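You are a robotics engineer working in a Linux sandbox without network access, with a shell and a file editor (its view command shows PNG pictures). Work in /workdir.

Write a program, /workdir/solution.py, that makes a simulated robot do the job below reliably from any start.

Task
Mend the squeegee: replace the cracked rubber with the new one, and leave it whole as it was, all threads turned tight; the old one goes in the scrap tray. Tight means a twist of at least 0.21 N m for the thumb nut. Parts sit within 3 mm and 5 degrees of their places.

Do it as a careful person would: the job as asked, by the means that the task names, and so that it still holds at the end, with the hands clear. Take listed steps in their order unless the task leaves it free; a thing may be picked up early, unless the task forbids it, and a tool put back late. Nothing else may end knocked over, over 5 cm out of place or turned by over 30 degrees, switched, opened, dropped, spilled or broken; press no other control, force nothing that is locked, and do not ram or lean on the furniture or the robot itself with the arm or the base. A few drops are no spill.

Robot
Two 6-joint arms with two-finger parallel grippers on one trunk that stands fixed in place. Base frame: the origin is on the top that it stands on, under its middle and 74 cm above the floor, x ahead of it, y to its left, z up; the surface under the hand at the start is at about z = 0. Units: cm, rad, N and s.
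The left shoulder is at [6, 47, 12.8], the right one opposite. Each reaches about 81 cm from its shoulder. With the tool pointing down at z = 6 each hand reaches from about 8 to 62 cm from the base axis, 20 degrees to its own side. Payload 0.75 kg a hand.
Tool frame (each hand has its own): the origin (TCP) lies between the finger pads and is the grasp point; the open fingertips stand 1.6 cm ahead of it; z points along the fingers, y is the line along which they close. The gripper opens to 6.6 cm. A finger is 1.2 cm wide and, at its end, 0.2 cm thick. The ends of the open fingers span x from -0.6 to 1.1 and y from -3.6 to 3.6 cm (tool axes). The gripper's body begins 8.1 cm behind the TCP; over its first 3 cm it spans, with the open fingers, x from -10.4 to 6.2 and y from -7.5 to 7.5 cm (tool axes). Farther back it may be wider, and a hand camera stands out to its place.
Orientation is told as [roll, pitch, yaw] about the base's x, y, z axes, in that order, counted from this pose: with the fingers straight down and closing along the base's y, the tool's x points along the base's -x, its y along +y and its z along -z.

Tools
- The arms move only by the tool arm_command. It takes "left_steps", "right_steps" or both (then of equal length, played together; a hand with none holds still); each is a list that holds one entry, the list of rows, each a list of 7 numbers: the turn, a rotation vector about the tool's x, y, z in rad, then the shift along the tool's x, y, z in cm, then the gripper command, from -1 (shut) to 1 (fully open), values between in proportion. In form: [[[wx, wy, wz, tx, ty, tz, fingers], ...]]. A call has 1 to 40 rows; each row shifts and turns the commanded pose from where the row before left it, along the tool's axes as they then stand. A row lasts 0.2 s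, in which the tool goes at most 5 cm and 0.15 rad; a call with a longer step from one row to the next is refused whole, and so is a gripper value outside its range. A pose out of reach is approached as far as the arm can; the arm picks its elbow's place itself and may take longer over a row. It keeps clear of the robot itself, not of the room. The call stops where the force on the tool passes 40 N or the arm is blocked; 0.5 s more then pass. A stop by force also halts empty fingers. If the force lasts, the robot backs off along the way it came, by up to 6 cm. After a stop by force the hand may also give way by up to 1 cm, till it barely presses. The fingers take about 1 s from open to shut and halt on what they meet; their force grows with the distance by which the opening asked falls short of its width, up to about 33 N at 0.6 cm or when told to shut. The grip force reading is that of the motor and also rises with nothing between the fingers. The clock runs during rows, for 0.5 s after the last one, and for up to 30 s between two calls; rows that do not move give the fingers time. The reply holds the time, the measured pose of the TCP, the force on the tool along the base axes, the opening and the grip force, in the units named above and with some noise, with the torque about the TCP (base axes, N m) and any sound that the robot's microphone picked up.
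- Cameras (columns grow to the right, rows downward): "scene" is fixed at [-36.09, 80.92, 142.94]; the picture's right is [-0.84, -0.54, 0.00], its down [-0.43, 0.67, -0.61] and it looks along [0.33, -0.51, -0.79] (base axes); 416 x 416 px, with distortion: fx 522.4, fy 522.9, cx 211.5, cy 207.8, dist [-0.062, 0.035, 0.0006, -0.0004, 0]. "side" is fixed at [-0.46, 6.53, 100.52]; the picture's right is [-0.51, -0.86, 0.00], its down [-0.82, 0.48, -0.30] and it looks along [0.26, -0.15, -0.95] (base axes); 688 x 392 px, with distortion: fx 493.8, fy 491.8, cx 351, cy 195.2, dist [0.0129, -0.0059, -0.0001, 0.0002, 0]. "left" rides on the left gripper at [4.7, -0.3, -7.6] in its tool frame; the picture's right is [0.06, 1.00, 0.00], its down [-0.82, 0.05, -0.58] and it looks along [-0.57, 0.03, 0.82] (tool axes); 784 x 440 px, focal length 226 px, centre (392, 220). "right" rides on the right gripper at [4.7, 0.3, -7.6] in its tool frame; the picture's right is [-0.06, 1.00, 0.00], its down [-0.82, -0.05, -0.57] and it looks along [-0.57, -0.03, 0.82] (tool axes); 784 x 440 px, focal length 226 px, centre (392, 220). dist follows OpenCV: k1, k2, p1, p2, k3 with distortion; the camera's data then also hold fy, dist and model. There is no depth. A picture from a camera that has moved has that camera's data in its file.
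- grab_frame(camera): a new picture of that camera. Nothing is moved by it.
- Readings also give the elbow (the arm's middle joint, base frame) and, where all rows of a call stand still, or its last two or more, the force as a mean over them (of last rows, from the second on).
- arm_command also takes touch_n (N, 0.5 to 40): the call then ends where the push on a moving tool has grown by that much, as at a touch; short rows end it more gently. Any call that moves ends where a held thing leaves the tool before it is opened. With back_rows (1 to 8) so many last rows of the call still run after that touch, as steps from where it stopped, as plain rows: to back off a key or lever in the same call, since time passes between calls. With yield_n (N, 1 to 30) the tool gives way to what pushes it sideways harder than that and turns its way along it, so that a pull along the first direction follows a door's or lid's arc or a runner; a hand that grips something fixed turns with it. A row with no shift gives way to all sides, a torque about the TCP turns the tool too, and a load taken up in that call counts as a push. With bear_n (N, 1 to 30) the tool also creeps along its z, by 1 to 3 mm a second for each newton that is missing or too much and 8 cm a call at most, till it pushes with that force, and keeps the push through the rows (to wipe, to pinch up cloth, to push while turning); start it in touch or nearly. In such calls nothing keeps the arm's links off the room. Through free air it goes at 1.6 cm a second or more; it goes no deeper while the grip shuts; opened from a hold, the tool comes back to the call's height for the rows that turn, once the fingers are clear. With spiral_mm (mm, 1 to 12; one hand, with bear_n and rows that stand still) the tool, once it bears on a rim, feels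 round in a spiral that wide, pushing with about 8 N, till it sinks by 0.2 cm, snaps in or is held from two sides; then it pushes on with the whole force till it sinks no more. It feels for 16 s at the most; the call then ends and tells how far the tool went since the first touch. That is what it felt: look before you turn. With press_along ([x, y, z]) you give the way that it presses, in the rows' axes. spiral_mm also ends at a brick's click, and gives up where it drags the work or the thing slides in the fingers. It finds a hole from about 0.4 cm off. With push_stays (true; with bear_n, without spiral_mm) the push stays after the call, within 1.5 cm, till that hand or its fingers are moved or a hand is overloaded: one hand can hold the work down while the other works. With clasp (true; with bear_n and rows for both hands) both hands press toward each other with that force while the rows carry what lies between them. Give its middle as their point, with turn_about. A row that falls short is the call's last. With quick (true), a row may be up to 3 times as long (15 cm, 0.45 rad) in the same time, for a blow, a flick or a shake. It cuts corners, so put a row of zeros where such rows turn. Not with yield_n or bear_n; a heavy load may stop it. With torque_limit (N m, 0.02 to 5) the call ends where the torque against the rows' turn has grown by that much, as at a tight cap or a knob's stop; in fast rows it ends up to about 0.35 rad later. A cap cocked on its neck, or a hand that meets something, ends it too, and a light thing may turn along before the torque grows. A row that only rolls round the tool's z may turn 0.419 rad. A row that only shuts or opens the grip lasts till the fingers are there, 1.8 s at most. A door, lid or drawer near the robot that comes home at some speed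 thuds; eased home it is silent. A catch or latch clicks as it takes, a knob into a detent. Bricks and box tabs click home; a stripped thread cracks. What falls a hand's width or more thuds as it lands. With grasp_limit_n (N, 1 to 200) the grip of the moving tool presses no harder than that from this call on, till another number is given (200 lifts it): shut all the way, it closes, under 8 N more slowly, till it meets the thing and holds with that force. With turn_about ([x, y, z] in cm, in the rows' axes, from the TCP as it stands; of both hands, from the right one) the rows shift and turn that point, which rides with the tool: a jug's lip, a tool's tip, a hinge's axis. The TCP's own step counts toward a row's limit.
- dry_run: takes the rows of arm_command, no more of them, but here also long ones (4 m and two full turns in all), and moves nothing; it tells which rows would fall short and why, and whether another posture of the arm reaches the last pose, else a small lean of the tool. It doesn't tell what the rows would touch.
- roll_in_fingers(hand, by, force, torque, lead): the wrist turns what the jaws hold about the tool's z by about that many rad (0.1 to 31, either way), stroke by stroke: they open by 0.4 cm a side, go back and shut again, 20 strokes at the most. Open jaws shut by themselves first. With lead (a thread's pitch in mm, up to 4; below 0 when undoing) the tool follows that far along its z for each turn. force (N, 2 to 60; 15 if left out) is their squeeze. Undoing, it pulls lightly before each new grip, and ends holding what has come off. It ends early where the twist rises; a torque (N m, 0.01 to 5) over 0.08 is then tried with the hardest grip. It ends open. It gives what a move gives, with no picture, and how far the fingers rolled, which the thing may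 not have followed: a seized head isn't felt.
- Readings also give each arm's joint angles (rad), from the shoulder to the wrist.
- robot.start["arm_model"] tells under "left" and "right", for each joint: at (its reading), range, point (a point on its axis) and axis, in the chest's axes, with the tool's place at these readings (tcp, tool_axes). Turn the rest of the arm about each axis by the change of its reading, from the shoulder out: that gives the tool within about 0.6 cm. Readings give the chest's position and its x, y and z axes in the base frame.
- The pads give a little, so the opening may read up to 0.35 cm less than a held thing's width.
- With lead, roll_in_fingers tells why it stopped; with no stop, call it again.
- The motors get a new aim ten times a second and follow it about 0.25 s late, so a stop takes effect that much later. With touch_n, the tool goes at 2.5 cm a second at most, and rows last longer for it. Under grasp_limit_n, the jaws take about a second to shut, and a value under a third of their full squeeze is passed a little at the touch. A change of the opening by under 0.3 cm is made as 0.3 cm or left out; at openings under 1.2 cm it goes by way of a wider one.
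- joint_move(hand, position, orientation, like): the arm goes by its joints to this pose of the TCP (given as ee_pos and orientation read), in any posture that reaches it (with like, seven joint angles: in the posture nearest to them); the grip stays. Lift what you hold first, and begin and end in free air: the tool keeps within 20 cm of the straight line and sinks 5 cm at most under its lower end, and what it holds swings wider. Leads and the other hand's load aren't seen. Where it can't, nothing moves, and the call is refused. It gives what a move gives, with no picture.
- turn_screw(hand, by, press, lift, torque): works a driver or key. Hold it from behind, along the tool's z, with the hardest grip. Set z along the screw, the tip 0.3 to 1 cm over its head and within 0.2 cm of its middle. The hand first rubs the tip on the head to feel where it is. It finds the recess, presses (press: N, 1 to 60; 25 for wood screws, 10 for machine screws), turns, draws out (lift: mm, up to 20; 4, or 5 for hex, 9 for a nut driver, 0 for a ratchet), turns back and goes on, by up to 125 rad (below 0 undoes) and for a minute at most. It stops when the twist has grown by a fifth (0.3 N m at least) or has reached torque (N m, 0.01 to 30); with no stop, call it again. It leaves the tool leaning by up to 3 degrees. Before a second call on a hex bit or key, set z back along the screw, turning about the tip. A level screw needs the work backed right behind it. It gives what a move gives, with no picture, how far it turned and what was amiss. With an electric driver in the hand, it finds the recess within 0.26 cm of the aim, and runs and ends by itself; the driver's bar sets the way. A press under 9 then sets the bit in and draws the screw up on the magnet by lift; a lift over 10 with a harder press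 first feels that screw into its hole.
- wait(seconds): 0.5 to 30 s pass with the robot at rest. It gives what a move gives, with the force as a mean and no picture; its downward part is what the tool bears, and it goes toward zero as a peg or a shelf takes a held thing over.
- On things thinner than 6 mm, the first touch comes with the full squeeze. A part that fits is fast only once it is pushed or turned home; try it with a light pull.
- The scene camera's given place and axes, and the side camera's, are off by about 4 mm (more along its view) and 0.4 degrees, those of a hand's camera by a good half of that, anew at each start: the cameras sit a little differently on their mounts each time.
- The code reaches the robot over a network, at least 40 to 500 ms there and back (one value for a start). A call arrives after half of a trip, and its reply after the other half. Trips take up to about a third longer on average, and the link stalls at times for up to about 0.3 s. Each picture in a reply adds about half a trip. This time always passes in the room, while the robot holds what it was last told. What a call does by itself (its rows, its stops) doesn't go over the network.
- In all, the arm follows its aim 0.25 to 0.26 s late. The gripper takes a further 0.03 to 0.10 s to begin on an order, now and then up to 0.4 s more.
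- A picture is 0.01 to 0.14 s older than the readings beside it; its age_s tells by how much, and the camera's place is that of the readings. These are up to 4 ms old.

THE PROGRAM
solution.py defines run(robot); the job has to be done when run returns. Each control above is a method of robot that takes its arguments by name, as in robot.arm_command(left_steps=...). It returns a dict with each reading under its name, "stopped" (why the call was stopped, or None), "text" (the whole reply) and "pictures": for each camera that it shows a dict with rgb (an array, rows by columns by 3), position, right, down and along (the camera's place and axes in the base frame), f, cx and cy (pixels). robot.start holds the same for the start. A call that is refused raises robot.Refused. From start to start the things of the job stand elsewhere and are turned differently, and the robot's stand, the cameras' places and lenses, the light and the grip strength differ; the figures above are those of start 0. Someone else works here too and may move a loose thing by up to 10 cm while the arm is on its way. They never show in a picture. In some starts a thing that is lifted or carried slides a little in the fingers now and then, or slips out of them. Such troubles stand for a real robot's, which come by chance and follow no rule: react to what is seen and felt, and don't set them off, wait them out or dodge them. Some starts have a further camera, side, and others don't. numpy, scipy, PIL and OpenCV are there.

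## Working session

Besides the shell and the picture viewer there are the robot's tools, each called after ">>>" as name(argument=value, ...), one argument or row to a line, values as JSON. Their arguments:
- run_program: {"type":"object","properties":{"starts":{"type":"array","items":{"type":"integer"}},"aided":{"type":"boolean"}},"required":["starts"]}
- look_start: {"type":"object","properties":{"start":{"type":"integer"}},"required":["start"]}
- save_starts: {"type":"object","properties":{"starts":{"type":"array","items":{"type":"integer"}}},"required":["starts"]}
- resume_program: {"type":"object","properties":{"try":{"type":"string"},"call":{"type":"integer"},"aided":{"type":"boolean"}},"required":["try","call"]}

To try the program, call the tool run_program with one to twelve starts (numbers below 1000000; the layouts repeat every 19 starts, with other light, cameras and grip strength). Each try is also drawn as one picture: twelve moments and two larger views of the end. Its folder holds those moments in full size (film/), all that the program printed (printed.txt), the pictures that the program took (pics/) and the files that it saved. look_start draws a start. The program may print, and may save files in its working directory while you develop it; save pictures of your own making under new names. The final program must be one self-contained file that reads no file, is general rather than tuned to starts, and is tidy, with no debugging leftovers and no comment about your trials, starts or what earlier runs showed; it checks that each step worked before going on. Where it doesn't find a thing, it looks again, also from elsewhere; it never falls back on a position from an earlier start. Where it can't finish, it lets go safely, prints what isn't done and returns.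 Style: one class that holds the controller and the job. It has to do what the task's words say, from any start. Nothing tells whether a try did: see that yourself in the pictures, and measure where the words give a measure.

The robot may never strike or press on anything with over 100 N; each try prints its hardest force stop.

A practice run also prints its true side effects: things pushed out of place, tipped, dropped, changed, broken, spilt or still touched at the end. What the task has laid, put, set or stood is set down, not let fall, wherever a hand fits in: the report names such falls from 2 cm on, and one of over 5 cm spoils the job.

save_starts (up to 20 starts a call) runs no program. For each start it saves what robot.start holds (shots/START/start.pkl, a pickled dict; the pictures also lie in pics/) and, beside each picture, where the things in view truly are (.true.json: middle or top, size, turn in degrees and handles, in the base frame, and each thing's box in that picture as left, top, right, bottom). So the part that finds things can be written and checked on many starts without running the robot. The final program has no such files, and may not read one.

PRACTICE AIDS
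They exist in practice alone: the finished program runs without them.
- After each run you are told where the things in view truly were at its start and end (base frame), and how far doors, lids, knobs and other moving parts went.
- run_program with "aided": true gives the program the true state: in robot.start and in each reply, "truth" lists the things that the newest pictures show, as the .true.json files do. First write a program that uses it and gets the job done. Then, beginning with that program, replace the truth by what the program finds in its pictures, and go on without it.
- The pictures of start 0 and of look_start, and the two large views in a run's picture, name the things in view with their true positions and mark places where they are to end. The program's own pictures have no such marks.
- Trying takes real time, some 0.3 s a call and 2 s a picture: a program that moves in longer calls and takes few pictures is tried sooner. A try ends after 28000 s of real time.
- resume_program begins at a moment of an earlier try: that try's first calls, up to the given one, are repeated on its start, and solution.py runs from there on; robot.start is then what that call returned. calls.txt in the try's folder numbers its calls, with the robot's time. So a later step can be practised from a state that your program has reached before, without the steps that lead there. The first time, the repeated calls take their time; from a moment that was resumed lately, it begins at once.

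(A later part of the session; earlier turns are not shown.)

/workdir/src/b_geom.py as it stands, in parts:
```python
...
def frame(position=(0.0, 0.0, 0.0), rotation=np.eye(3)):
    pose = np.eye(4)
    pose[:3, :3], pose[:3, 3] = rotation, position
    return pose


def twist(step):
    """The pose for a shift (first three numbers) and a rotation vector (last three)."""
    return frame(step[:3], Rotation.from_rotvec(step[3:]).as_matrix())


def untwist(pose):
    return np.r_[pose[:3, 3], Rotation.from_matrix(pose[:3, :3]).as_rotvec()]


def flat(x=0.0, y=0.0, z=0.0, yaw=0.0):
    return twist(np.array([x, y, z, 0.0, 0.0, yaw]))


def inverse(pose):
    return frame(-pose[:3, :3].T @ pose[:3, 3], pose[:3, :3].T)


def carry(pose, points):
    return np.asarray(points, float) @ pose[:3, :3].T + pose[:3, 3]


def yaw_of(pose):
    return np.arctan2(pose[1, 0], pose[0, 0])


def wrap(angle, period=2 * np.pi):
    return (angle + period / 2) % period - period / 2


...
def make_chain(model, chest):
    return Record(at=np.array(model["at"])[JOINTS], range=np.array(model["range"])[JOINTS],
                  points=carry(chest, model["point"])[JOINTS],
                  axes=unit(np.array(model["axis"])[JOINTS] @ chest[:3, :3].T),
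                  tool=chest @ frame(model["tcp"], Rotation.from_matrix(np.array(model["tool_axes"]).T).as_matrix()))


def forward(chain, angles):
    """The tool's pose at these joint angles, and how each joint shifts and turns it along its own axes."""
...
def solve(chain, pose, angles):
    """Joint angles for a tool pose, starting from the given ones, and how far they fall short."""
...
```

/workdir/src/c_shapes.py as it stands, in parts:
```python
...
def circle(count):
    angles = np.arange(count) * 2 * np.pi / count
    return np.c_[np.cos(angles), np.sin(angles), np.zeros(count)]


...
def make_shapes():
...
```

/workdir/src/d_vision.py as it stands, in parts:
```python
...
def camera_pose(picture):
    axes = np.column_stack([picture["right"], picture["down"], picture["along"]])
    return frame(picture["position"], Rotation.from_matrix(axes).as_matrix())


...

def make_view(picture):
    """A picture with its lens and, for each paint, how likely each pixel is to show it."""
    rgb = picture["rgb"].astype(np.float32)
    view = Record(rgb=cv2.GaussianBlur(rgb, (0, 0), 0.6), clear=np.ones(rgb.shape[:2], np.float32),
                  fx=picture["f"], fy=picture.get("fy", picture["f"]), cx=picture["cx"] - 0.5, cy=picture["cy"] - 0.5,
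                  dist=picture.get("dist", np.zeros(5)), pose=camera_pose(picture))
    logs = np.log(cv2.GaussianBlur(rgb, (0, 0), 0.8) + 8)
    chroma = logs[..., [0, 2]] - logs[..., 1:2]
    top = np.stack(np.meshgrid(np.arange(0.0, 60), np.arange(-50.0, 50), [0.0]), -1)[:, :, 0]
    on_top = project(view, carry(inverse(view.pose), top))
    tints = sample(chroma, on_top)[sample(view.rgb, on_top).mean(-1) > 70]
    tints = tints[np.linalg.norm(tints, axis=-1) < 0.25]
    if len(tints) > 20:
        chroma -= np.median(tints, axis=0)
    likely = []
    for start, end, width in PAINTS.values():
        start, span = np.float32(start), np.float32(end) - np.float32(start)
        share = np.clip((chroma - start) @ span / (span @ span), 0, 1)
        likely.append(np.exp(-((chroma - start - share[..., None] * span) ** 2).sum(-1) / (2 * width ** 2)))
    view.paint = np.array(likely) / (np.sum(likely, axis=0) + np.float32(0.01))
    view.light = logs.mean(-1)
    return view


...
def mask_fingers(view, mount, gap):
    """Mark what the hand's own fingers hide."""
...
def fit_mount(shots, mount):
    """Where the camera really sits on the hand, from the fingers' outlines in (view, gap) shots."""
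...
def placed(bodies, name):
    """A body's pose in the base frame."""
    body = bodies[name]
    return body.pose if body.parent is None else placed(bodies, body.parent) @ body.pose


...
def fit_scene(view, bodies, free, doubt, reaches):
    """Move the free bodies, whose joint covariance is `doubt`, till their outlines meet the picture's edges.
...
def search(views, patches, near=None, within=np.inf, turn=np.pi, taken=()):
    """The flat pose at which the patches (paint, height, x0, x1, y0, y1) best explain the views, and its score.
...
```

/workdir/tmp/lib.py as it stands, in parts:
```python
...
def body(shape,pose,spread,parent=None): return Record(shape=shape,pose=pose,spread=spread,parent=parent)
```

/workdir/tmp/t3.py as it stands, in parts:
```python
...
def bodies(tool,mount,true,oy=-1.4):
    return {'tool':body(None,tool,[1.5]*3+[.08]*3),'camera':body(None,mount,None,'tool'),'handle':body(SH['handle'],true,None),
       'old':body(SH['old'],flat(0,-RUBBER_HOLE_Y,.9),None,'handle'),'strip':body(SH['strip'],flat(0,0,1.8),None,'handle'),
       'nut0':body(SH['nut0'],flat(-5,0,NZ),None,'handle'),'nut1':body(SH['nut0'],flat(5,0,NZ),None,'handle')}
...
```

```bash
cd /workdir; cat > src/e_job.py <<'EOF'

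# ---------------------------------------------------------------- the controller and the job

HANDS = {"left": -1, "right": 1}
SHAPES = make_shapes()
FULL_GAP, TIP = 6.6, 1.65
PLAY = np.array([0.003, 0.019, 0.010, 0.004, 0.0055, 0.005])  # lag of each joint behind its aim, from friction

# Standard deviations. An arm's error is six joint offsets, a shift of its foot and a small pose at the tool.
ARM_ERROR = np.r_[[0.04] * 6, 0.8, 0.8, 0.4, [0.0] * 6]
ARM_DRIFT = np.r_[[0.0007] * 6, [0.01] * 3]
ARM_REST = np.r_[[0.05] * 3, [0.003] * 3]
LYING = np.array([1.0, 1.0, 0.005, 0.001, 0.001, 0.08])
SEATED = np.array([0.06, 0.06, 0.02, 0.003, 0.003, 0.01])
GRIPPED = np.array([0.3, 0.15, 0.3, 0.06, 0.06, 0.03])

SEATS = {"old": flat(0, -RUBBER_HOLE_Y, PLATE_TOP), "new": flat(0, -RUBBER_HOLE_Y, PLATE_TOP),
         "strip": flat(0, 0, PLATE_TOP + RUBBER_THICK),
         "nut0": flat(-STUD_X, 0, PLATE_TOP + RUBBER_THICK + STRIP_THICK),
         "nut1": flat(STUD_X, 0, PLATE_TOP + RUBBER_THICK + STRIP_THICK)}
SQUEEGEE_PATCHES = [("red", 1.8, -9, 9, -4.15, -1.25), ("brown", 2.2, -9, 9, 1.25, 8.0)]


class Trouble(Exception):
    """A step didn't work out."""


def downward(position, yaw):
    return flat(*position, yaw) @ frame(rotation=POINTING_DOWN)


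class Mender:
    def __init__(self, robot):
        self.robot, start = robot, robot.start
        chest = frame(start["chest position"], np.array(start["chest axes"]).T)
        self.bodies, self.arms, self.slots, size = {}, {}, {}, 0
        for name, length in [(hand, len(ARM_ERROR)) for hand in HANDS] + [(part, 6) for part in SHAPES]:
            self.slots[name], size = slice(size, size + length), size + length
        self.doubt = np.zeros((size, size))
        for name, side in HANDS.items():
            chain = make_chain(start["arm_model"][name], chest)
            self.arms[name] = Record(name=name, side=side, chain=chain, error=np.zeros(len(ARM_ERROR)), grip=1.0,
                                     aim=chain.at, play=PLAY, lag_doubt=np.array([np.diag([p, p / 3]) ** 2 for p in PLAY]),
                                     mount=inverse(chain.tool) @ camera_pose(start["pictures"][name]))
            self.bodies[name] = Record(shape=None, pose=chain.tool, parent=None)
            self.forget(self.slots[name], ARM_ERROR)
        self.read(start)

    # ------------------------------------------------------------ what is known

    def forget(self, slot, spread):
        self.doubt[slot, :], self.doubt[:, slot] = 0.0, 0.0
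        self.doubt[slot, slot] = np.diag(np.square(spread))

    def assume(self, name, parent, pose, spread):
        """Note a part at this pose on its parent: a hand, the handle, or None for the top."""
        self.bodies[name] = Record(shape=SHAPES[name], pose=pose, parent=parent, spread=spread)
        self.forget(self.slots[name], spread)

    def where(self, name):
        return placed(self.bodies, name)

    def read(self, reply):
        """Take in a reply's readings; the finely read position sharpens the coarsely read joint angles."""
        for name, arm in self.arms.items():
            angles = np.array(reply[name + "_joint angles"])[JOINTS]
            pose, slope = forward(arm.chain, angles)
            arm.angles = angles + np.linalg.pinv(slope[:3]) @ carry(inverse(pose), reply[name + "_ee_pos"])
            arm.gap = reply[name + "_finger_gap"]
            self.bodies[name].pose = self.tool_at(arm, arm.angles)
        return reply

    @staticmethod
    def tool_at(arm, angles):
        return frame(arm.error[6:9]) @ forward(arm.chain, angles + arm.error[:6])[0] @ twist(arm.error[9:])

    @staticmethod
    def angles_for(arm, pose, guess=None):
        """Joint readings that put the tool truly at this pose, or None if it is out of reach."""
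        if guess is None:
            bearing = np.arctan2(*(pose[:3, 3] - arm.chain.points[0])[1::-1])
            roll = wrap(bearing - yaw_of(pose) - np.pi)
            guess = np.array([arm.side * bearing, 0.2, 1.6, 0.0, 1.4, arm.side * roll])
        angles, short = solve(arm.chain, frame(-arm.error[6:9]) @ pose @ inverse(twist(arm.error[9:])), guess)
        angles = angles - arm.error[:6]
        inside = (angles > arm.chain.range[:, 0] + 0.04) & (angles < arm.chain.range[:, 1] - 0.04)
        return angles if short < 0.01 and inside.all() else None

    # ------------------------------------------------------------ moving

    def send(self, arm, aims, **options):
        """Lead the arm's aim through these joint angles. Gives why it was stopped, or None."""
        poses, rows = [forward(arm.chain, angles)[0] for angles in [arm.aim, *aims]], []
        for before, after in zip(poses, poses[1:]):
            whole = untwist(inverse(before) @ after)
            count = int(max(np.linalg.norm(whole[:3]) / 4.9, np.linalg.norm(whole[3:]) / 0.148)) + 1
            for i in range(count):
                shift = twist(whole * i / count)[:3, :3].T @ whole[:3] / count
                rows.append([*map(float, whole[3:] / count), *map(float, shift), arm.grip])
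        for first in range(0, len(rows), 40):
            reply = self.read(self.robot.arm_command(**{arm.name + "_steps": [rows[first:first + 40]]}, **options))
            if reply["stopped"]:
                self.lose_aim(arm)
                return reply["stopped"]
        arm.aim = aims[-1]
        return None

    @staticmethod
    def lose_aim(arm):
        arm.aim = arm.angles
        arm.lag_doubt[:, 0, :], arm.lag_doubt[:, :, 0] = 0.0, 0.0
        arm.lag_doubt[:, 0, 0] = arm.play ** 2

    def move(self, arm, pose, pace=4.0, **options):
        """Go straight to a pose, each joint's aim running ahead by its friction lag and easing off at the end."""
        goal, here = self.angles_for(arm, pose), self.where(arm.name)
        if goal is None:
            raise Trouble(f"a place is out of the {arm.name} arm's reach")
        count = int(max(np.linalg.norm(pose[:3, 3] - here[:3, 3]) / pace, abs(goal - arm.angles).max() / 0.14)) + 1
        path = [arm.angles]
        for share in np.arange(1, count) / count:
            between = arm.angles + share * (goal - arm.angles)
            straight = frame(here[:3, 3] + share * (pose[:3, 3] - here[:3, 3]), self.tool_at(arm, between)[:3, :3])
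            angles = self.angles_for(arm, straight, between)
            path.append(between if angles is None else angles)
        path = np.array(path + [goal])
        changes = np.diff(path, axis=0)
        ways = np.sign(changes) * (abs(changes) * count > 3e-4)
        aims = [path[0] + ways[0] * arm.play, *(path[1:] + ways * arm.play)]
        stopped = self.send(arm, aims + aims[-1:] * 2 + [goal], **options)
        if not stopped:
            self.learn_lag(arm, goal, ways[-1], changes[-1])
        return stopped

    @staticmethod
    def learn_lag(arm, goal, ways, speeds):
        """Update each joint's aim and lag from how far it ended from its goal."""
        arm.lag_doubt += np.diag([1.0, 0.5]) * ((0.02 * PLAY + 0.03 * abs(speeds)) ** 2)[:, None, None]
        lens = np.c_[abs(ways), -ways]
        shared = np.einsum("jab,jb->ja", arm.lag_doubt, lens)
        gain = shared / ((shared * lens).sum(1) + (0.0006 + 0.05 * abs(speeds)) ** 2)[:, None]
        change = gain * (arm.angles - goal)[:, None]
        arm.lag_doubt -= gain[:, :, None] * shared[:, None, :]
        arm.aim, arm.play = goal + change[:, 0], np.clip(arm.play + change[:, 1], 0.3 * PLAY, 2 * PLAY)

    def reach(self, arm, pose, within=0.05, pace=4.0):
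        """Move till the tool is that near to the pose."""
        for _ in range(5):
            stopped = self.move(arm, pose, pace)
            if stopped:
                raise Trouble(f"the {arm.name} arm was stopped ({stopped})")
            miss = untwist(inverse(pose) @ self.where(arm.name))
            if np.linalg.norm(miss * [1, 1, 0.5, 5, 5, 5]) < within:
                break

    def set_gap(self, arm, gap, **options):
        arm.grip = float(np.clip(2 * gap / FULL_GAP - 1, -1, 1))
        self.send(arm, [arm.aim] * 3, **options)

    # ------------------------------------------------------------ looking

    def view_from(self, arm):
        picture = self.robot.grab_frame(camera=arm.name)["pictures"][arm.name]
        view = make_view(picture, self.where(arm.name) @ arm.mount)
        mask_fingers(view, arm.mount, arm.gap)
        return view

    def match(self, arm, view, reaches=(12, 8, 5, 3, 2, 2)):
        """Fit the hand and all parts to one of its views, without taking the result over yet."""
        parts = [name for name, body in self.bodies.items() if body.shape]
        own = self.slots[arm.name]
        arm.error[9:] = 0.0
        self.forget(slice(own.start + 9, own.stop), ARM_REST)
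        self.doubt[own, own] += np.diag(np.r_[ARM_DRIFT, np.zeros(6)] ** 2)
        self.bodies[arm.name].pose = tool = self.tool_at(arm, arm.angles)
        lens = np.zeros((6 + 6 * len(parts), len(self.doubt)))
        lens[:6, own] = np.c_[forward(arm.chain, arm.angles + arm.error[:6])[1], np.r_[tool[:3, :3].T, np.zeros((3, 3))], np.eye(6)]
        for i, name in enumerate(parts, 1):
            lens[6 * i:6 * i + 6, self.slots[name]] = np.eye(6)
            self.doubt[self.slots[name], self.slots[name]] += np.diag((0.12 * self.bodies[name].spread) ** 2)
        camera = Record(shape=None, pose=arm.mount, parent=arm.name)
        fit = fit_scene(view, {**self.bodies, "camera": camera}, [arm.name] + parts, lens @ self.doubt @ lens.T, reaches)
        fit.lens, fit.parts = lens, parts
        return fit

    def accept(self, arm, fit):
        """Take a fit over: a Kalman update of both arms' errors and of the parts' poses."""
        prior = fit.lens @ self.doubt @ fit.lens.T
        gain = np.linalg.solve(prior, fit.lens @ self.doubt).T
        change = gain @ fit.steps
        self.doubt -= gain @ (prior - fit.doubt) @ gain.T
        self.doubt = (self.doubt + self.doubt.T) / 2
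        for name, each in self.arms.items():
            each.error += change[self.slots[name]]
            self.bodies[name].pose = self.tool_at(each, each.angles)
        arm.error[9:] += untwist(inverse(self.where(arm.name)) @ fit.bodies[arm.name].pose)
        for name in [arm.name] + fit.parts:
            self.bodies[name].pose = fit.bodies[name].pose
EOF
python - <<'EOF'
s=open('/workdir/src/d_vision.py').read()
s=s.replace('def make_view(picture):','def make_view(picture, pose):').replace('pose=camera_pose(picture))\n    logs','pose=pose)\n    logs')
open('/workdir/src/d_vision.py','w').write(s)
EOF
cat > tmp/dbg.py <<'EOF'

import pickle, time
np.set_printoptions(precision=3, suppress=True, linewidth=200)
LOG = []
def log(*a):
    with open('log.txt', 'a') as f: print(*a, file=f)
def draw(view,fit,S=2):
    im=cv2.resize(np.clip(view.rgb,0,255).astype(np.uint8)[...,::-1],None,fx=S,fy=S,interpolation=cv2.INTER_CUBIC)
    m=cv2.resize(view.clear,None,fx=S,fy=S)<.5
    im[m]=im[m]*np.array([1,.7,.7])
    e=getattr(fit,'edges',None)
    if e is not None:
        for i,p in enumerate(e.pixel):
            cv2.circle(im,(int((p[0]+.5)*S*16-8),int((p[1]+.5)*S*16-8)),16,(255,255,0) if e.met[i] else (255,0,255),-1,cv2.LINE_AA,4)
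    return im
class Spy:
    def __init__(s, robot):
        s.robot=robot; s.start=robot.start; s.Refused=robot.Refused; s.n=0; s.last=robot.start; s.pic=None; s.truth=None
    def __getattr__(s, name):
        f=getattr(s.robot,name)
        def call(**k):
            s.n+=1
            r=f(**k)
            if name=='grab_frame':
                s.pic=r['pictures'][k['camera']]; s.truth=r.get('truth'); log(f'#{s.n} grab',k['camera']); return r
            if name=='dry_run': return r
            s.last=r
            h='left' if ('left_steps' in k or k.get('hand')=='left') else 'right'
            o={a:b for a,b in k.items() if not a.endswith('_steps')}
            extra=[l for l in r['text'].split('\n') if not l.startswith(('time','left','right','chest'))]
            log(f'#{s.n} t={r["time"]} {name} {h}',len(k[h+'_steps'][0]) if h+'_steps' in k else '',o,'pos',r[h+'_ee_pos'],'q6',r[h+'_joint angles'][6],'F',r[h+'_contact_force'],'T',r[h+'_ft_torque'],'gap',r[h+'_finger_gap'],r[h+'_gripper_force'],'STOP' if r['stopped'] else '',r['stopped'] or '',extra)
            return r
        return call
def short(P):
    return np.r_[P[:3,3],np.degrees(Rotation.from_matrix(P[:3,:3]).as_euler('xyz'))].round(2).tolist()
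class Debug(Mender):
    count=0
    def match(s,arm,view,*a,**k):
        state=pickle.dumps((s.bodies,s.arms,s.doubt))
        fit=super().match(arm,view,*a,**k)
        Debug.count+=1
        cv2.imwrite(f'fit{Debug.count:03d}.jpg',draw(view,fit),[cv2.IMWRITE_JPEG_QUALITY,88])
        pickle.dump((arm.name,s.robot.pic,state,a,k),open(f'fit{Debug.count:03d}.pkl','wb'))
        log(f'   fit{Debug.count:03d}',{str(n):f'{fit.met[n]}/{fit.expected[n]}' for n in fit.expected},'toolstep',fit.steps[:6])
        for n in fit.parts:
            if fit.expected[n]: log('       ',n,fit.bodies[n].parent,short(fit.bodies[n].pose))
        return fit
    def move(s,arm,pose,*a,**k):
        r=super().move(arm,pose,*a,**k)
        m=untwist(inverse(pose)@s.where(arm.name))
        log('     move to',pose[:3,3].round(2),'miss',(m[:3]*10).round(2),'mm',(m[3:]*1e3).round(1),'play',(arm.play*1e3).round(1))
        return r
    def tell(s,*names):
        for t in s.robot.truth or []:
            if any(n in t['name'] for n in names): log('   TRUE',t['name'],t.get('centre'),t.get('yaw'),t.get('tilt'),t.get('foot_top_z'))
EOF
cat > tmp/x1.py <<'EOF'

class Exp(Debug):
    def look(s,arm,*a):
        v=s.view_from(arm); f=s.match(arm,v,*a); s.accept(arm,f); s.tell('nut','strip','handle'); return f
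    def prepare(s):
        st=s.robot.start
        for n,arm in s.arms.items():
            arm.mount,q=fit_mount([(make_view(st['pictures'][n],camera_pose(st['pictures'][n])),arm.gap)],arm.mount); log('mount',n,q)
        T={t['name']:t for t in st['truth']}; t=T['clamp strip']
        s.assume('handle',None,flat(*t['centre'][:2],0,np.radians(t['yaw'])),LYING*[.1,.1,1,1,1,.1])
        for n in ('old','strip','nut0','nut1'): s.assume(n,'handle',SEATS[n],SEATED)
        L,R=s.arms['left'],s.arms['right']
        s.move(L,downward((25,40,26),0))
        H=s.where('handle'); yaw=yaw_of(H)+np.pi/2
        s.move(R,downward(H[:3,3]+(0,0,16),yaw))
        v=s.view_from(R); P,sc=search([v],SQUEEGEE_PATCHES,H,6,0.3); log('search',sc,short(P))
        s.assume('handle',None,P,LYING)
        s.accept(R,s.match(R,v,(16,12,8,5,3,2,2)))
        s.reach(R,downward(s.where('handle')[:3,3]+(0,0,10),yaw+0.5),0.3); s.look(R)
        log(R.error)
        return R,yaw
def run(robot):
    s=Exp(Spy(robot))
    R,yaw=s.prepare()
    s.set_gap(R,4.4)
    for z in (5,3.2,1.9):
        s.reach(R,downward(s.where('nut1')[:3,3]+(0,0,z),yaw),0.04); s.look(R)
    s.reach(R,downward(s.where('nut1')[:3,3]+(0,0,1.9),yaw),0.03); s.look(R)
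    log(R.error)
    for i in range(4):
        r=s.read(s.robot.roll_in_fingers(hand='right',by=-3.0,force=25,lead=-1.0)); log(r['text']); s.lose_aim(R)
        s.assume('handle',None,s.where('handle'),LYING); s.assume('nut1','handle',s.bodies['nut1'].pose,np.array([.05,.05,.4,.01,.01,.01]))
        s.look(R)
        s.robot.grab_frame(camera='scene'); s.tell('nut','strip','handle')
EOF
cat > tmp/mk.sh <<'EOF'
#!/bin/bash
cd /workdir; cat src/*.py "$@" > solution.py; python -c "import ast;ast.parse(open('solution.py').read())"
EOF
chmod +x tmp/mk.sh; tmp/mk.sh tmp/dbg.py tmp/x1.py
```

```text
(no output)
```

>>> run_program(
  starts=[0],
  aided=true,
)

```text
start 0: the program ran to its end; ended at 176 s after 42 calls; force stops 0; side effects: none; picture: runs/005_start0/film.png
truly, at the start (base frame, cm): squeegee handle middle [28.7, -7.6, 2.2], turned -112.0 degrees; new rubber middle [24.9, -29.3, 0.5], turned -131.0 degrees; clamp strip middle [25.7, -6.5, 2.2], turned -112.0 degrees; thumb nut middle [27.5, -1.8, 3.3], turned -112.0 degrees; thumb nut middle [23.8, -11.1, 3.3], turned -112.0 degrees; cracked rubber middle [24.4, -5.9, 1.4], turned -112.0 degrees; scrap top [32.6, 21.9, 0.4], turned -79.0 degrees; scrap tray middle [32.6, 21.9, 1.3], turned -79.0 degrees; squeegee leaflet middle [54.8, -5.0, 13.3], turned -85.0 degrees
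truly, at the end (base frame, cm): squeegee handle middle [29.0, -7.2, 2.2], turned -111.0 degrees; new rubber middle [24.9, -29.3, 0.5], turned -131.0 degrees; clamp strip middle [25.9, -6.0, 2.2], turned -111.0 degrees; thumb nut middle [27.8, -1.4, 3.3], turned -111.0 degrees; thumb nut middle [24.1, -10.7, 3.6], turned -151.0 degrees; cracked rubber middle [24.6, -5.5, 1.4], turned -111.0 degrees; scrap top [32.6, 21.9, 0.4], turned -79.0 degrees; squeegee leaflet middle [54.8, -5.0, 13.3], turned -85.0 degrees; scrap tray middle [32.6, 21.9, 1.3], turned -79.0 degrees
```

```bash
cd /workdir/runs/005_start0; cut -c1-420 log.txt
```

```text
mount left 0.9913793103448276
mount right 1.0
#1 t=3.5 arm_command left 13 {} pos [24.99, 40.29, 26.1] q6 0.332 F [-0.2, 0.6, -0.5] T [0.11, 0.04, 0.04] gap 6.61 0.0   []
     move to [25. 40. 26.] miss [ 0.1  2.9 -1. ] mm [10.4 -6.9 -0.9] play [ 0.9 18.   9.7  4.8  5.8  3. ]
#2 t=6.6 arm_command right 10 {} pos [25.7, -6.45, 15.31] q6 1.506 F [4.6, 7.5, 3.4] T [-0.18, 0.08, 0.01] gap 6.61 0.0   []
     move to [25.7 -6.5 16. ] miss [0.19 0.46 6.9 ] mm [12.8 -4.9  1.3] play [ 2.7 17.6 10.3  3.4  5.1  4.5]
#3 grab right
search 0.6359893 [26.0, -8.5, 0.0, 0.0, 0.0, -109.19]
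   fit001 {'handle': '92/93', 'old': '35/44', 'strip': '105/112', 'nut0': '52/54', 'nut1': '53/53'} toolstep [-0.095 -0.043 -0.096 -0.052  0.003  0.004]
        handle None [26.42, -7.47, 0.0, -0.0, -0.0, -109.8]
        old handle [-0.0, -1.4, 0.91, -0.02, -0.01, -0.04]
        strip handle [0.0, 0.12, 1.79, 0.01, -0.0, 0.06]
        nut0 handle [-5.0, 0.0, 2.6, 0.01, 0.01, 0.0]
        nut1 handle [5.0, 0.0, 2.6, 0.01, -0.0, -0.0]
#4 t=9.8 arm_command right 8 {} pos [26.35, -7.31, 9.89] q6 0.977 F [-1.6, -2.5, -2.4] T [0.11, -0.09, 0.02] gap 6.61 0.2   []
     move to [26.42 -7.47 10.  ] miss [-0.36  0.94  0.42] mm [ 2.5  0.4 -3.5] play [ 3.  17.1 13.1  3.4  5.5  4.1]
#5 grab right
   fit002 {'handle': '91/93', 'old': '25/29', 'strip': '55/88', 'nut0': '22/24', 'nut1': '51/52'} toolstep [ 0.014 -0.171 -0.04  -0.    -0.001  0.004]
        handle None [26.4, -7.61, 0.0, -0.0, -0.0, -109.91]
        old handle [-0.0, -1.4, 0.92, -0.04, 0.0, -0.05]
        strip handle [-0.0, 0.13, 1.79, 0.01, 0.0, 0.07]
        nut0 handle [-5.0, 0.0, 2.6, 0.01, 0.01, -0.01]
        nut1 handle [4.99, 0.0, 2.6, 0.02, -0.01, 0.03]
   TRUE squeegee handle [28.7, -7.6, 2.2] -112.0 0 [0.0, 4.3]
   TRUE clamp strip [25.7, -6.5, 2.2] -112.0 0 [1.8, 2.6]
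   TRUE thumb nut [27.5, -1.8, 3.3] -112.0 0 [2.6, 4.1]
   TRUE thumb nut [23.8, -11.1, 3.3] -112.0 0 [2.6, 4.1]
[-0.006 -0.016  0.015  0.005 -0.05   0.001 -0.324 -0.715 -0.157 -0.003 -0.004 -0.011  0.    -0.     0.   ]
#6 t=12.1 arm_command right 3 {} pos [26.36, -7.3, 9.93] q6 0.979 F [0.7, 1.4, 0.2] T [-0.01, -0.02, 0.06] gap 4.41 0.0   []
#7 t=14.6 arm_command right 8 {} pos [24.5, -12.07, 7.57] q6 1.457 F [-0.7, -2.1, -2.6] T [0.01, -0.07, 0.03] gap 4.41 0.1   []
     move to [ 24.7 -12.3   7.6] miss [ 1.   -0.62 -0.48] mm [-1.1  5.1  1. ] play [ 3.  15.6 12.6  1.2  5.5  4.5]
#8 t=16.4 arm_command right 5 {} pos [24.73, -11.8, 7.84] q6 1.459 F [2.1, 4.0, 0.8] T [0.01, 0.04, -0.01] gap 4.41 0.1   []
     move to [ 24.7 -12.3   7.6] miss [-0.12  2.74 -3.29] mm [-11.2  -0.4   0.6] play [ 3.  16.9  9.4  1.3  5.5  4.4]
#9 t=18.2 arm_command right 5 {} pos [24.49, -12.31, 7.49] q6 1.459 F [-2.9, -4.5, -2.3] T [-0.01, -0.05, -0.03] gap 4.41 0.1   []
     move to [ 24.7 -12.3   7.6] miss [ 0.24 -2.89  0.41] mm [ 8.3 -0.  -0.4] play [ 3.  17.6  6.8  1.2  3.1  4.4]
#10 t=20.1 arm_command right 5 {} pos [24.65, -12.03, 7.56] q6 1.459 F [0.5, 1.0, -1.8] T [0.17, -0.12, -0.02] gap 4.41 0.0   []
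     move to [ 24.7 -12.3   7.6] miss [-0.22  0.31 -0.41] mm [-2.9 -1.4 -0.3] play [ 3.  17.9  7.   1.5  2.3  4.4]
#11 t=22.0 arm_command right 5 {} pos [24.65, -11.99, 7.6] q6 1.457 F [-0.3, -0.7, -2.1] T [0.22, -0.03, 0.0] gap 4.41 0.0   []
     move to [ 24.7 -12.3   7.6] miss [-0.08  0.68 -0.81] mm [-2.1  1.1 -0.4] play [ 3.  18.   6.3  1.2  2.1  4.4]
#12 grab right
   fit003 {'handle': '66/68', 'old': '31/32', 'strip': '57/96', 'nut0': '46/49', 'nut1': '47/53'} toolstep [-0.05   0.045 -0.039  0.    -0.002  0.015]
        handle None [26.4, -7.58, 0.0, -0.0, -0.0, -110.92]
        old handle [0.0, -1.4, 0.91, -0.01, -0.05, -0.05]
        strip handle [0.0, 0.16, 1.79, -0.0, 0.01, 0.02]
        nut0 handle [-5.0, -0.0, 2.61, 0.02, 0.05, 0.0]
        nut1 handle [5.0, 0.0, 2.6, 0.02, -0.01, 0.06]
   TRUE squeegee handle [28.7, -7.6, 2.2] -112.0 0 [0.0, 4.3]
   TRUE clamp strip [25.7, -6.5, 2.2] -112.0 0 [1.8, 2.6]
   TRUE thumb nut [27.5, -1.8, 3.3] -112.0 0 [2.6, 4.1]
   TRUE thumb nut [23.8, -11.1, 3.3] -112.0 0 [2.6, 4.1]
#13 t=24.4 arm_command right 5 {} pos [24.44, -12.05, 5.71] q6 1.445 F [0.5, 2.9, -1.2] T [-0.01, -0.03, 0.05] gap 4.41 0.1   []
     move to [ 24.62 -12.25   5.8 ] miss [ 0.28 -0.31 -0.28] mm [-1.9 -1.1 -1.8] play [ 2.6 18.3  5.9  1.4  1.8  4.2]
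#14 t=26.2 arm_command right 5 {} pos [24.43, -12.09, 5.72] q6 1.445 F [-1.6, -1.8, -1.9] T [0.23, -0.09, -0.03] gap 4.41 0.0   []
     move to [ 24.62 -12.25   5.8 ] miss [ 0.21 -0.72 -0.37] mm [-0.6  0.  -0.5] play [ 2.6 19.1  6.9  1.4  2.1  4.2]
#15 t=28.1 arm_command right 5 {} pos [24.54, -12.09, 5.59] q6 1.443 F [1.2, 1.8, -1.3] T [-0.08, 0.12, -0.02] gap 4.41 0.0   []
     move to [ 24.62 -12.25   5.8 ] miss [-0.82 -0.3   0.96] mm [ 3.5 -0.4 -1. ] play [ 2.6 18.5  6.8  1.4  1.8  4.2]
#16 t=30.1 arm_command right 5 {} pos [24.53, -12.01, 5.67] q6 1.442 F [0.2, 0.0, -1.9] T [0.14, -0.06, -0.02] gap 4.41 0.1   []
     move to [ 24.62 -12.25   5.8 ] miss [-0.45  0.4   0.08] mm [-6.1  1.1 -0.4] play [ 3.1 17.6  5.4  1.2  1.6  5.2]
#17 t=32.1 arm_command right 5 {} pos [24.42, -12.05, 5.56] q6 1.449 F [2.3, 4.5, -0.1] T [-0.2, 0.01, 0.01] gap 4.41 0.0   []
     move to [ 24.62 -12.25   5.8 ] miss [ 0.46 -0.37  1.27] mm [ 4.5 -0.3  1.9] play [ 2.9 16.7  5.4  1.2  1.6  4.6]
#18 grab right
   fit004 {'handle': '54/57', 'old': '31/31', 'strip': '55/83', 'nut0': '45/51', 'nut1': '49/53'} toolstep [-0.069  0.048 -0.006 -0.002 -0.002  0.002]
        handle None [26.47, -7.64, 0.0, -0.0, -0.0, -111.07]
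        old handle [0.01, -1.41, 0.9, 0.0, -0.11, -0.05]
        strip handle [-0.0, 0.2, 1.8, -0.03, 0.03, 0.02]
        nut0 handle [-4.99, -0.01, 2.61, 0.0, 0.05, 0.04]
        nut1 handle [5.0, 0.01, 2.6, 0.02, -0.01, 0.07]
   TRUE squeegee handle [28.7, -7.6, 2.2] -112.0 0 [0.0, 4.3]
   TRUE clamp strip [25.7, -6.5, 2.2] -112.0 0 [1.8, 2.6]
   TRUE thumb nut [27.5, -1.8, 3.3] -112.0 0 [2.6, 4.1]
   TRUE thumb nut [23.8, -11.1, 3.3] -112.0 0 [2.6, 4.1]
#19 t=34.5 arm_command right 5 {} pos [24.48, -12.04, 4.4] q6 1.442 F [2.3, 3.1, 0.7] T [-0.21, 0.14, 0.02] gap 4.41 0.0   []
     move to [ 24.68 -12.3    4.5 ] miss [-0.03  0.72 -0.13] mm [-1.4  0.6  0.6] play [ 2.8 16.5  5.7  1.2  1.6  4.5]
#20 t=36.4 arm_command right 5 {} pos [24.49, -12.09, 4.36] q6 1.443 F [1.3, 2.7, -0.5] T [-0.02, 0.06, -0.04] gap 4.41 0.0   []
     move to [ 24.68 -12.3    4.5 ] miss [-0.29  0.29  0.26] mm [-2.  -1.9 -0.3] play [ 2.8 16.6  5.5  1.2  1.6  4.5]
#21 t=38.3 arm_command right 5 {} pos [24.43, -12.04, 4.38] q6 1.44 F [-0.4, 1.2, -1.2] T [0.15, -0.14, 0.01] gap 4.41 0.1   []
     move to [ 24.68 -12.3    4.5 ] miss [0.44 0.53 0.05] mm [-3.   0.7 -2.1] play [ 2.8 16.6  5.6  1.2  2.7  4. ]
#22 t=40.2 arm_command right 5 {} pos [24.45, -12.06, 4.41] q6 1.443 F [-0.3, 0.7, -1.1] T [0.0, -0.06, -0.02] gap 4.41 0.1   []
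     move to [ 24.68 -12.3    4.5 ] miss [ 0.16  0.42 -0.24] mm [-2.5  2.7  3.6] play [ 2.7 16.6  5.6  1.6  3.   3.8]
#23 t=42.1 arm_command right 5 {} pos [24.48, -12.15, 4.41] q6 1.438 F [-0.3, -1.2, -1.8] T [0.22, -0.07, -0.01] gap 4.41 0.1   []
     move to [ 24.68 -12.3    4.5 ] miss [-0.43 -0.31 -0.2 ] mm [ 1.1 -0.4 -3.4] play [ 2.8 16.7  5.6  1.6  2.7  3. ]
#24 grab right
   fit005 {'handle': '54/55', 'old': '30/30', 'strip': '54/77', 'nut0': '32/36', 'nut1': '45/51'} toolstep [ 0.    -0.044  0.005  0.003  0.     0.001]
        handle None [26.5, -7.64, 0.0, -0.0, -0.0, -111.06]
        old handle [0.01, -1.41, 0.9, 0.0, -0.14, -0.04]
        strip handle [-0.0, 0.23, 1.81, -0.04, 0.05, 0.02]
        nut0 handle [-4.99, -0.02, 2.61, 0.03, 0.08, 0.03]
        nut1 handle [5.0, 0.01, 2.59, 0.02, -0.01, 0.09]
   TRUE squeegee handle [28.7, -7.6, 2.2] -112.0 0 [0.0, 4.3]
   TRUE clamp strip [25.7, -6.5, 2.2] -112.0 0 [1.8, 2.6]
   TRUE thumb nut [27.5, -1.8, 3.3] -112.0 0 [2.6, 4.1]
   TRUE thumb nut [23.8, -11.1, 3.3] -112.0 0 [2.6, 4.1]
#25 t=44.5 arm_command right 5 {} pos [24.48, -12.03, 4.44] q6 1.442 F [0.7, 1.3, 0.2] T [-0.18, 0.0, 0.03] gap 4.41 0.1   []
     move to [ 24.71 -12.31   4.49] miss [ 0.38  0.27 -0.53] mm [-1.1  0.2 -0.2] play [ 2.7 16.4  5.8  1.6  2.9  2.9]
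#26 t=46.3 arm_command right 5 {} pos [24.46, -12.13, 4.33] q6 1.442 F [-1.1, -3.2, -1.7] T [0.23, -0.07, 0.0] gap 4.41 0.2   []
     move to [ 24.71 -12.31   4.49] miss [ 0.21 -0.74  0.61] mm [ 2.4 -1.8 -2.1] play [ 2.9 16.4  5.4  1.4  2.9  3. ]
#27 t=48.1 arm_command right 5 {} pos [24.56, -12.07, 4.36] q6 1.44 F [0.4, 2.5, 0.2] T [-0.21, 0.07, 0.0] gap 4.41 0.0   []
     move to [ 24.71 -12.31   4.49] miss [-0.52  0.19  0.26] mm [-1.6 -1.3 -1.5] play [ 2.8 16.4  5.6  1.6  2.9  2.8]
#28 t=50.0 arm_command right 5 {} pos [24.55, -12.06, 4.4] q6 1.44 F [0.9, 3.0, -1.1] T [-0.11, 0.0, 0.04] gap 4.41 0.0   []
     move to [ 24.71 -12.31   4.49] miss [-0.39  0.24 -0.13] mm [-1.3 -1.2 -1.7] play [ 2.9 16.4  5.5  1.7  3.1  3. ]
#29 t=51.8 arm_command right 5 {} pos [24.48, -12.14, 4.44] q6 1.449 F [-1.8, -3.6, -3.0] T [0.2, -0.09, 0.0] gap 4.41 0.0   []
     move to [ 24.71 -12.31   4.49] miss [-0.02 -0.76 -0.48] mm [ 3.5 -0.5  6.9] play [ 2.9 16.4  5.5  1.8  2.3  2. ]
#30 grab right
   fit006 {'handle': '52/55', 'old': '30/30', 'strip': '54/77', 'nut0': '33/37', 'nut1': '45/52'} toolstep [-0.015 -0.033  0.002  0.003 -0.001  0.001]
        handle None [26.47, -7.68, 0.0, -0.0, -0.0, -111.17]
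        old handle [0.0, -1.41, 0.9, 0.02, -0.16, -0.04]
        strip handle [-0.0, 0.24, 1.81, -0.05, 0.06, 0.01]
        nut0 handle [-4.99, -0.02, 2.6, 0.04, 0.12, 0.04]
        nut1 handle [5.0, 0.02, 2.59, 0.02, -0.01, 0.1]
   TRUE squeegee handle [28.7, -7.6, 2.2] -112.0 0 [0.0, 4.3]
   TRUE clamp strip [25.7, -6.5, 2.2] -112.0 0 [1.8, 2.6]
   TRUE thumb nut [27.5, -1.8, 3.3] -112.0 0 [2.6, 4.1]
   TRUE thumb nut [23.8, -11.1, 3.3] -112.0 0 [2.6, 4.1]
[-0.008 -0.011  0.01   0.003 -0.05   0.019 -0.386 -0.799 -0.055 -0.002  0.002 -0.004  0.002 -0.001 -0.   ]
#31 t=64.0 roll_in_fingers right  {'hand': 'right', 'by': -3.0, 'force': 25, 'lead': -1.0} pos [24.44, -12.04, 4.53] q6 -1.541 F [-1.0, -0.7, -1.1] T [0.0, 0.0, 0.01] gap 4.2 0.0   ['fingers rolled: -3.002', 'strokes: 2']
time: 64.0
left_ee_pos: [25.01, 40.21, 26.11]
left_orientation: [-0.012, -0.007, -0.002]
left_contact_force: [0.2, -0.5, -0.2]
left_mean force: [0.04, 0.02, 0.09]
left_ft_torque: [0.01, 0.02, -0.01]
left_finger_gap: 6.61
left_gripper_force: 0.0
left_joint angles: [0.333, -0.52, 0.0, 1.946, 0.01, 1.703, 0.333]
left_elbow: [-3.19, 50.21, 41.8]
right_ee_pos: [24.44, -12.04, 4.53]
right_orientation: [0.052, 0.002, 2.627]
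right_contact_force: [-1.0, -0.7, -1.1]
right_mean force: [-0.7, -1.88, -0.36]
right_ft_torque: [0.0, 0.0, 0.01]
right_finger_gap: 4.2
right_gripper_force: 0.0
right_joint angles: [1.086, 0.305, 0.0, 1.796, -0.002, 1.093, -1.541]
right_elbow: [12.84, -34.01, 39.6]
chest position: [-0.01, -0.02, 12.8]
chest axes: [[1.0, 0.0, 0.0], [0.0, 1.0, 0.0], [0.0, 0.0, 1.0]]
fingers rolled: -3.002
strokes: 2
#32 grab right
   fit007 {'handle': '48/49', 'old': '69/85', 'strip': '9/77', 'nut0': '7/7', 'nut1': '52/55'} toolstep [ 0.033  0.014  0.032 -0.003 -0.003  0.002]
        handle None [26.45, -7.69, 0.0, 0.01, 0.01, -110.11]
        old handle [0.01, -1.41, 0.89, 0.04, -0.12, -0.04]
        strip handle [-0.01, 0.24, 1.81, -0.05, 0.06, 0.02]
        nut0 handle [-4.99, -0.02, 2.6, 0.03, 0.11, 0.04]
        nut1 handle [5.02, 0.03, 2.71, -0.29, 0.2, 0.14]
   TRUE squeegee handle [28.8, -7.7, 2.2] -111.0 0 [0.0, 4.3]
   TRUE clamp strip [25.7, -6.5, 2.2] -111.0 0 [1.8, 2.6]
   TRUE thumb nut [27.5, -1.8, 3.3] -111.0 0 [2.6, 4.1]
   TRUE thumb nut [24.0, -11.2, 3.4] 60.0 0 [2.7, 4.2]
#33 grab scene
   TRUE squeegee handle [28.8, -7.7, 2.2] -111.0 0 [0.0, 4.3]
   TRUE clamp strip [25.7, -6.5, 2.2] -111.0 0 [1.8, 2.6]
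   TRUE thumb nut [27.5, -1.8, 3.3] -111.0 0 [2.6, 4.1]
   TRUE thumb nut [24.0, -11.2, 3.4] 60.0 0 [2.7, 4.2]
#34 t=90.1 roll_in_fingers right  {'hand': 'right', 'by': -3.0, 'force': 25, 'lead': -1.0} pos [24.67, -11.96, 4.68] q6 -2.442 F [-0.5, -0.4, 0.2] T [0.03, 0.06, -0.03] gap 6.33 0.1   ['fingers rolled: -3.002', 'strokes: 2']
time: 90.1
left_ee_pos: [25.01, 40.21, 26.11]
left_orientation: [-0.012, -0.007, -0.002]
left_contact_force: [-0.1, 0.0, 0.1]
left_mean force: [0.22, -0.02, 0.11]
left_ft_torque: [-0.03, -0.03, 0.01]
left_finger_gap: 6.61
left_gripper_force: 0.1
left_joint angles: [0.333, -0.52, 0.0, 1.946, 0.01, 1.703, 0.333]
left_elbow: [-3.19, 50.21, 41.8]
right_ee_pos: [24.67, -11.96, 4.68]
right_orientation: [0.035, -0.035, -2.756]
right_contact_force: [-0.5, -0.4, 0.2]
right_mean force: [-0.05, -0.15, -0.16]
right_ft_torque: [0.03, 0.06, -0.03]
right_finger_gap: 6.33
right_gripper_force: 0.1
right_joint angles: [1.084, 0.305, 0.0, 1.789, -0.005, 1.096, -2.442]
right_elbow: [12.91, -33.99, 39.59]
chest position: [-0.01, -0.02, 12.8]
chest axes: [[1.0, 0.0, 0.0], [0.0, 1.0, 0.0], [0.0, 0.0, 1.0]]
fingers rolled: -3.002
strokes: 2
#35 grab right
   fit008 {'handle': '42/43', 'old': '55/85', 'strip': '7/79', 'nut0': '24/26', 'nut1': '50/52'} toolstep [-0.029  0.029 -0.004 -0.004 -0.003 -0.001]
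        handle None [26.44, -7.7, 0.0, 0.01, 0.03, -110.58]
        old handle [0.01, -1.4, 0.89, 0.07, -0.08, -0.02]
        strip handle [-0.01, 0.24, 1.81, -0.05, 0.06, 0.03]
        nut0 handle [-4.98, -0.01, 2.6, 0.02, 0.17, 0.02]
        nut1 handle [4.99, 0.01, 2.74, -0.5, -0.01, 0.11]
   TRUE squeegee handle [28.8, -7.6, 2.2] -111.0 0 [0.0, 4.3]
   TRUE clamp strip [25.7, -6.4, 2.2] -111.0 0 [1.8, 2.6]
   TRUE thumb nut [27.5, -1.8, 3.3] -111.0 0 [2.6, 4.1]
   TRUE thumb nut [24.0, -11.1, 3.5] -134.0 0 [2.7, 4.2]
#36 grab scene
   TRUE squeegee handle [28.8, -7.6, 2.2] -111.0 0 [0.0, 4.3]
   TRUE clamp strip [25.7, -6.4, 2.2] -111.0 0 [1.8, 2.6]
   TRUE thumb nut [27.5, -1.8, 3.3] -111.0 0 [2.6, 4.1]
   TRUE thumb nut [24.0, -11.1, 3.5] -134.0 0 [2.7, 4.2]
#37 t=125.5 roll_in_fingers right  {'hand': 'right', 'by': -3.0, 'force': 25, 'lead': -1.0} pos [24.54, -12.04, 4.74] q6 -2.283 F [-0.2, -1.5, -0.5] T [0.08, 0.01, -0.01] gap 5.92 0.1   ['fingers rolled: -3.002', 'strokes: 3']
time: 125.5
left_ee_pos: [25.01, 40.21, 26.11]
left_orientation: [-0.012, -0.007, -0.002]
left_contact_force: [0.8, -0.5, -0.4]
left_mean force: [-0.14, 0.06, 0.14]
left_ft_torque: [0.03, -0.02, 0.04]
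left_finger_gap: 6.61
left_gripper_force: 0.1
left_joint angles: [0.333, -0.52, 0.0, 1.946, 0.01, 1.703, 0.333]
left_elbow: [-3.19, 50.21, 41.8]
right_ee_pos: [24.54, -12.04, 4.74]
right_orientation: [0.045, -0.03, -2.911]
right_contact_force: [-0.2, -1.5, -0.5]
right_mean force: [-0.69, -2.01, -0.06]
right_ft_torque: [0.08, 0.01, -0.01]
right_finger_gap: 5.92
right_gripper_force: 0.1
right_joint angles: [1.087, 0.304, 0.0, 1.789, -0.007, 1.101, -2.283]
right_elbow: [12.8, -34.0, 39.59]
chest position: [-0.01, -0.02, 12.8]
chest axes: [[1.0, 0.0, 0.0], [0.0, 1.0, 0.0], [0.0, 0.0, 1.0]]
fingers rolled: -3.002
strokes: 3
#38 grab right
   fit009 {'handle': '43/44', 'old': '82/114', 'strip': '4/82', 'nut0': '32/38', 'nut1': '48/52'} toolstep [-0.008  0.004 -0.012 -0.001 -0.001  0.   ]
        handle None [26.46, -7.72, -0.0, 0.01, 0.04, -110.34]
        old handle [0.01, -1.4, 0.88, 0.11, -0.07, 0.0]
        strip handle [-0.01, 0.24, 1.81, -0.05, 0.06, 0.03]
        nut0 handle [-4.98, -0.01, 2.6, 0.0, 0.23, 0.01]
        nut1 handle [4.99, 0.0, 2.8, -0.79, -0.13, 0.11]
   TRUE squeegee handle [28.8, -7.6, 2.2] -111.0 0 [0.0, 4.3]
   TRUE clamp strip [25.8, -6.4, 2.2] -111.0 0 [1.8, 2.6]
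   TRUE thumb nut [27.5, -1.8, 3.3] -111.0 0 [2.6, 4.1]
   TRUE thumb nut [24.0, -11.1, 3.5] 37.0 0 [2.8, 4.3]
#39 grab scene
   TRUE squeegee handle [28.8, -7.6, 2.2] -111.0 0 [0.0, 4.3]
   TRUE clamp strip [25.8, -6.4, 2.2] -111.0 0 [1.8, 2.6]
   TRUE thumb nut [27.5, -1.8, 3.3] -111.0 0 [2.6, 4.1]
   TRUE thumb nut [24.0, -11.1, 3.5] 37.0 0 [2.8, 4.3]
#40 t=174.7 roll_in_fingers right  {'hand': 'right', 'by': -3.0, 'force': 25, 'lead': -1.0} pos [24.71, -11.62, 5.06] q6 -2.154 F [-0.5, -0.1, 0.0] T [0.0, 0.04, -0.06] gap 6.58 0.0   ['fingers rolled: -3.002', 'strokes: 3']
time: 174.7
left_ee_pos: [25.01, 40.21, 26.11]
left_orientation: [-0.012, -0.007, -0.002]
left_contact_force: [-0.6, 0.2, 0.6]
left_mean force: [-0.1, -0.05, -0.07]
left_ft_torque: [-0.03, 0.02, 0.02]
left_finger_gap: 6.61
left_gripper_force: 0.0
left_joint angles: [0.333, -0.52, 0.0, 1.946, 0.01, 1.703, 0.333]
left_elbow: [-3.19, 50.21, 41.8]
right_ee_pos: [24.71, -11.62, 5.06]
right_orientation: [0.038, -0.016, -3.037]
right_contact_force: [-0.5, -0.1, 0.0]
right_mean force: [-0.45, -0.49, 0.27]
right_ft_torque: [0.0, 0.04, -0.06]
right_finger_gap: 6.58
right_gripper_force: 0.0
right_joint angles: [1.089, 0.304, 0.0, 1.777, -0.009, 1.101, -2.154]
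right_elbow: [12.8, -33.99, 39.7]
chest position: [-0.01, -0.02, 12.8]
chest axes: [[1.0, 0.0, 0.0], [0.0, 1.0, 0.0], [0.0, 0.0, 1.0]]
fingers rolled: -3.002
strokes: 3
#41 grab right
   fit010 {'handle': '27/29', 'old': '97/124', 'strip': '5/103', 'nut0': '40/44', 'nut1': '40/52'} toolstep [-0.03   0.062 -0.022 -0.    -0.001 -0.   ]
        handle None [26.59, -7.36, 0.0, 0.02, 0.04, -110.84]
        old handle [0.01, -1.41, 0.88, 0.14, -0.08, 0.03]
        strip handle [-0.01, 0.25, 1.81, -0.05, 0.05, -0.0]
        nut0 handle [-4.98, -0.0, 2.6, -0.03, 0.26, -0.03]
        nut1 handle [5.0, -0.01, 2.85, -0.74, -0.17, 0.15]
   TRUE squeegee handle [29.0, -7.2, 2.2] -111.0 0 [0.0, 4.3]
   TRUE clamp strip [25.9, -6.0, 2.2] -111.0 0 [1.8, 2.6]
   TRUE thumb nut [27.8, -1.4, 3.3] -111.0 0 [2.6, 4.1]
   TRUE thumb nut [24.1, -10.7, 3.6] -151.0 0 [2.8, 4.3]
#42 grab scene
   TRUE squeegee handle [29.0, -7.2, 2.2] -111.0 0 [0.0, 4.3]
   TRUE clamp strip [25.9, -6.0, 2.2] -111.0 0 [1.8, 2.6]
   TRUE thumb nut [27.8, -1.4, 3.3] -111.0 0 [2.6, 4.1]
   TRUE thumb nut [24.1, -10.7, 3.6] -151.0 0 [2.8, 4.3]
```

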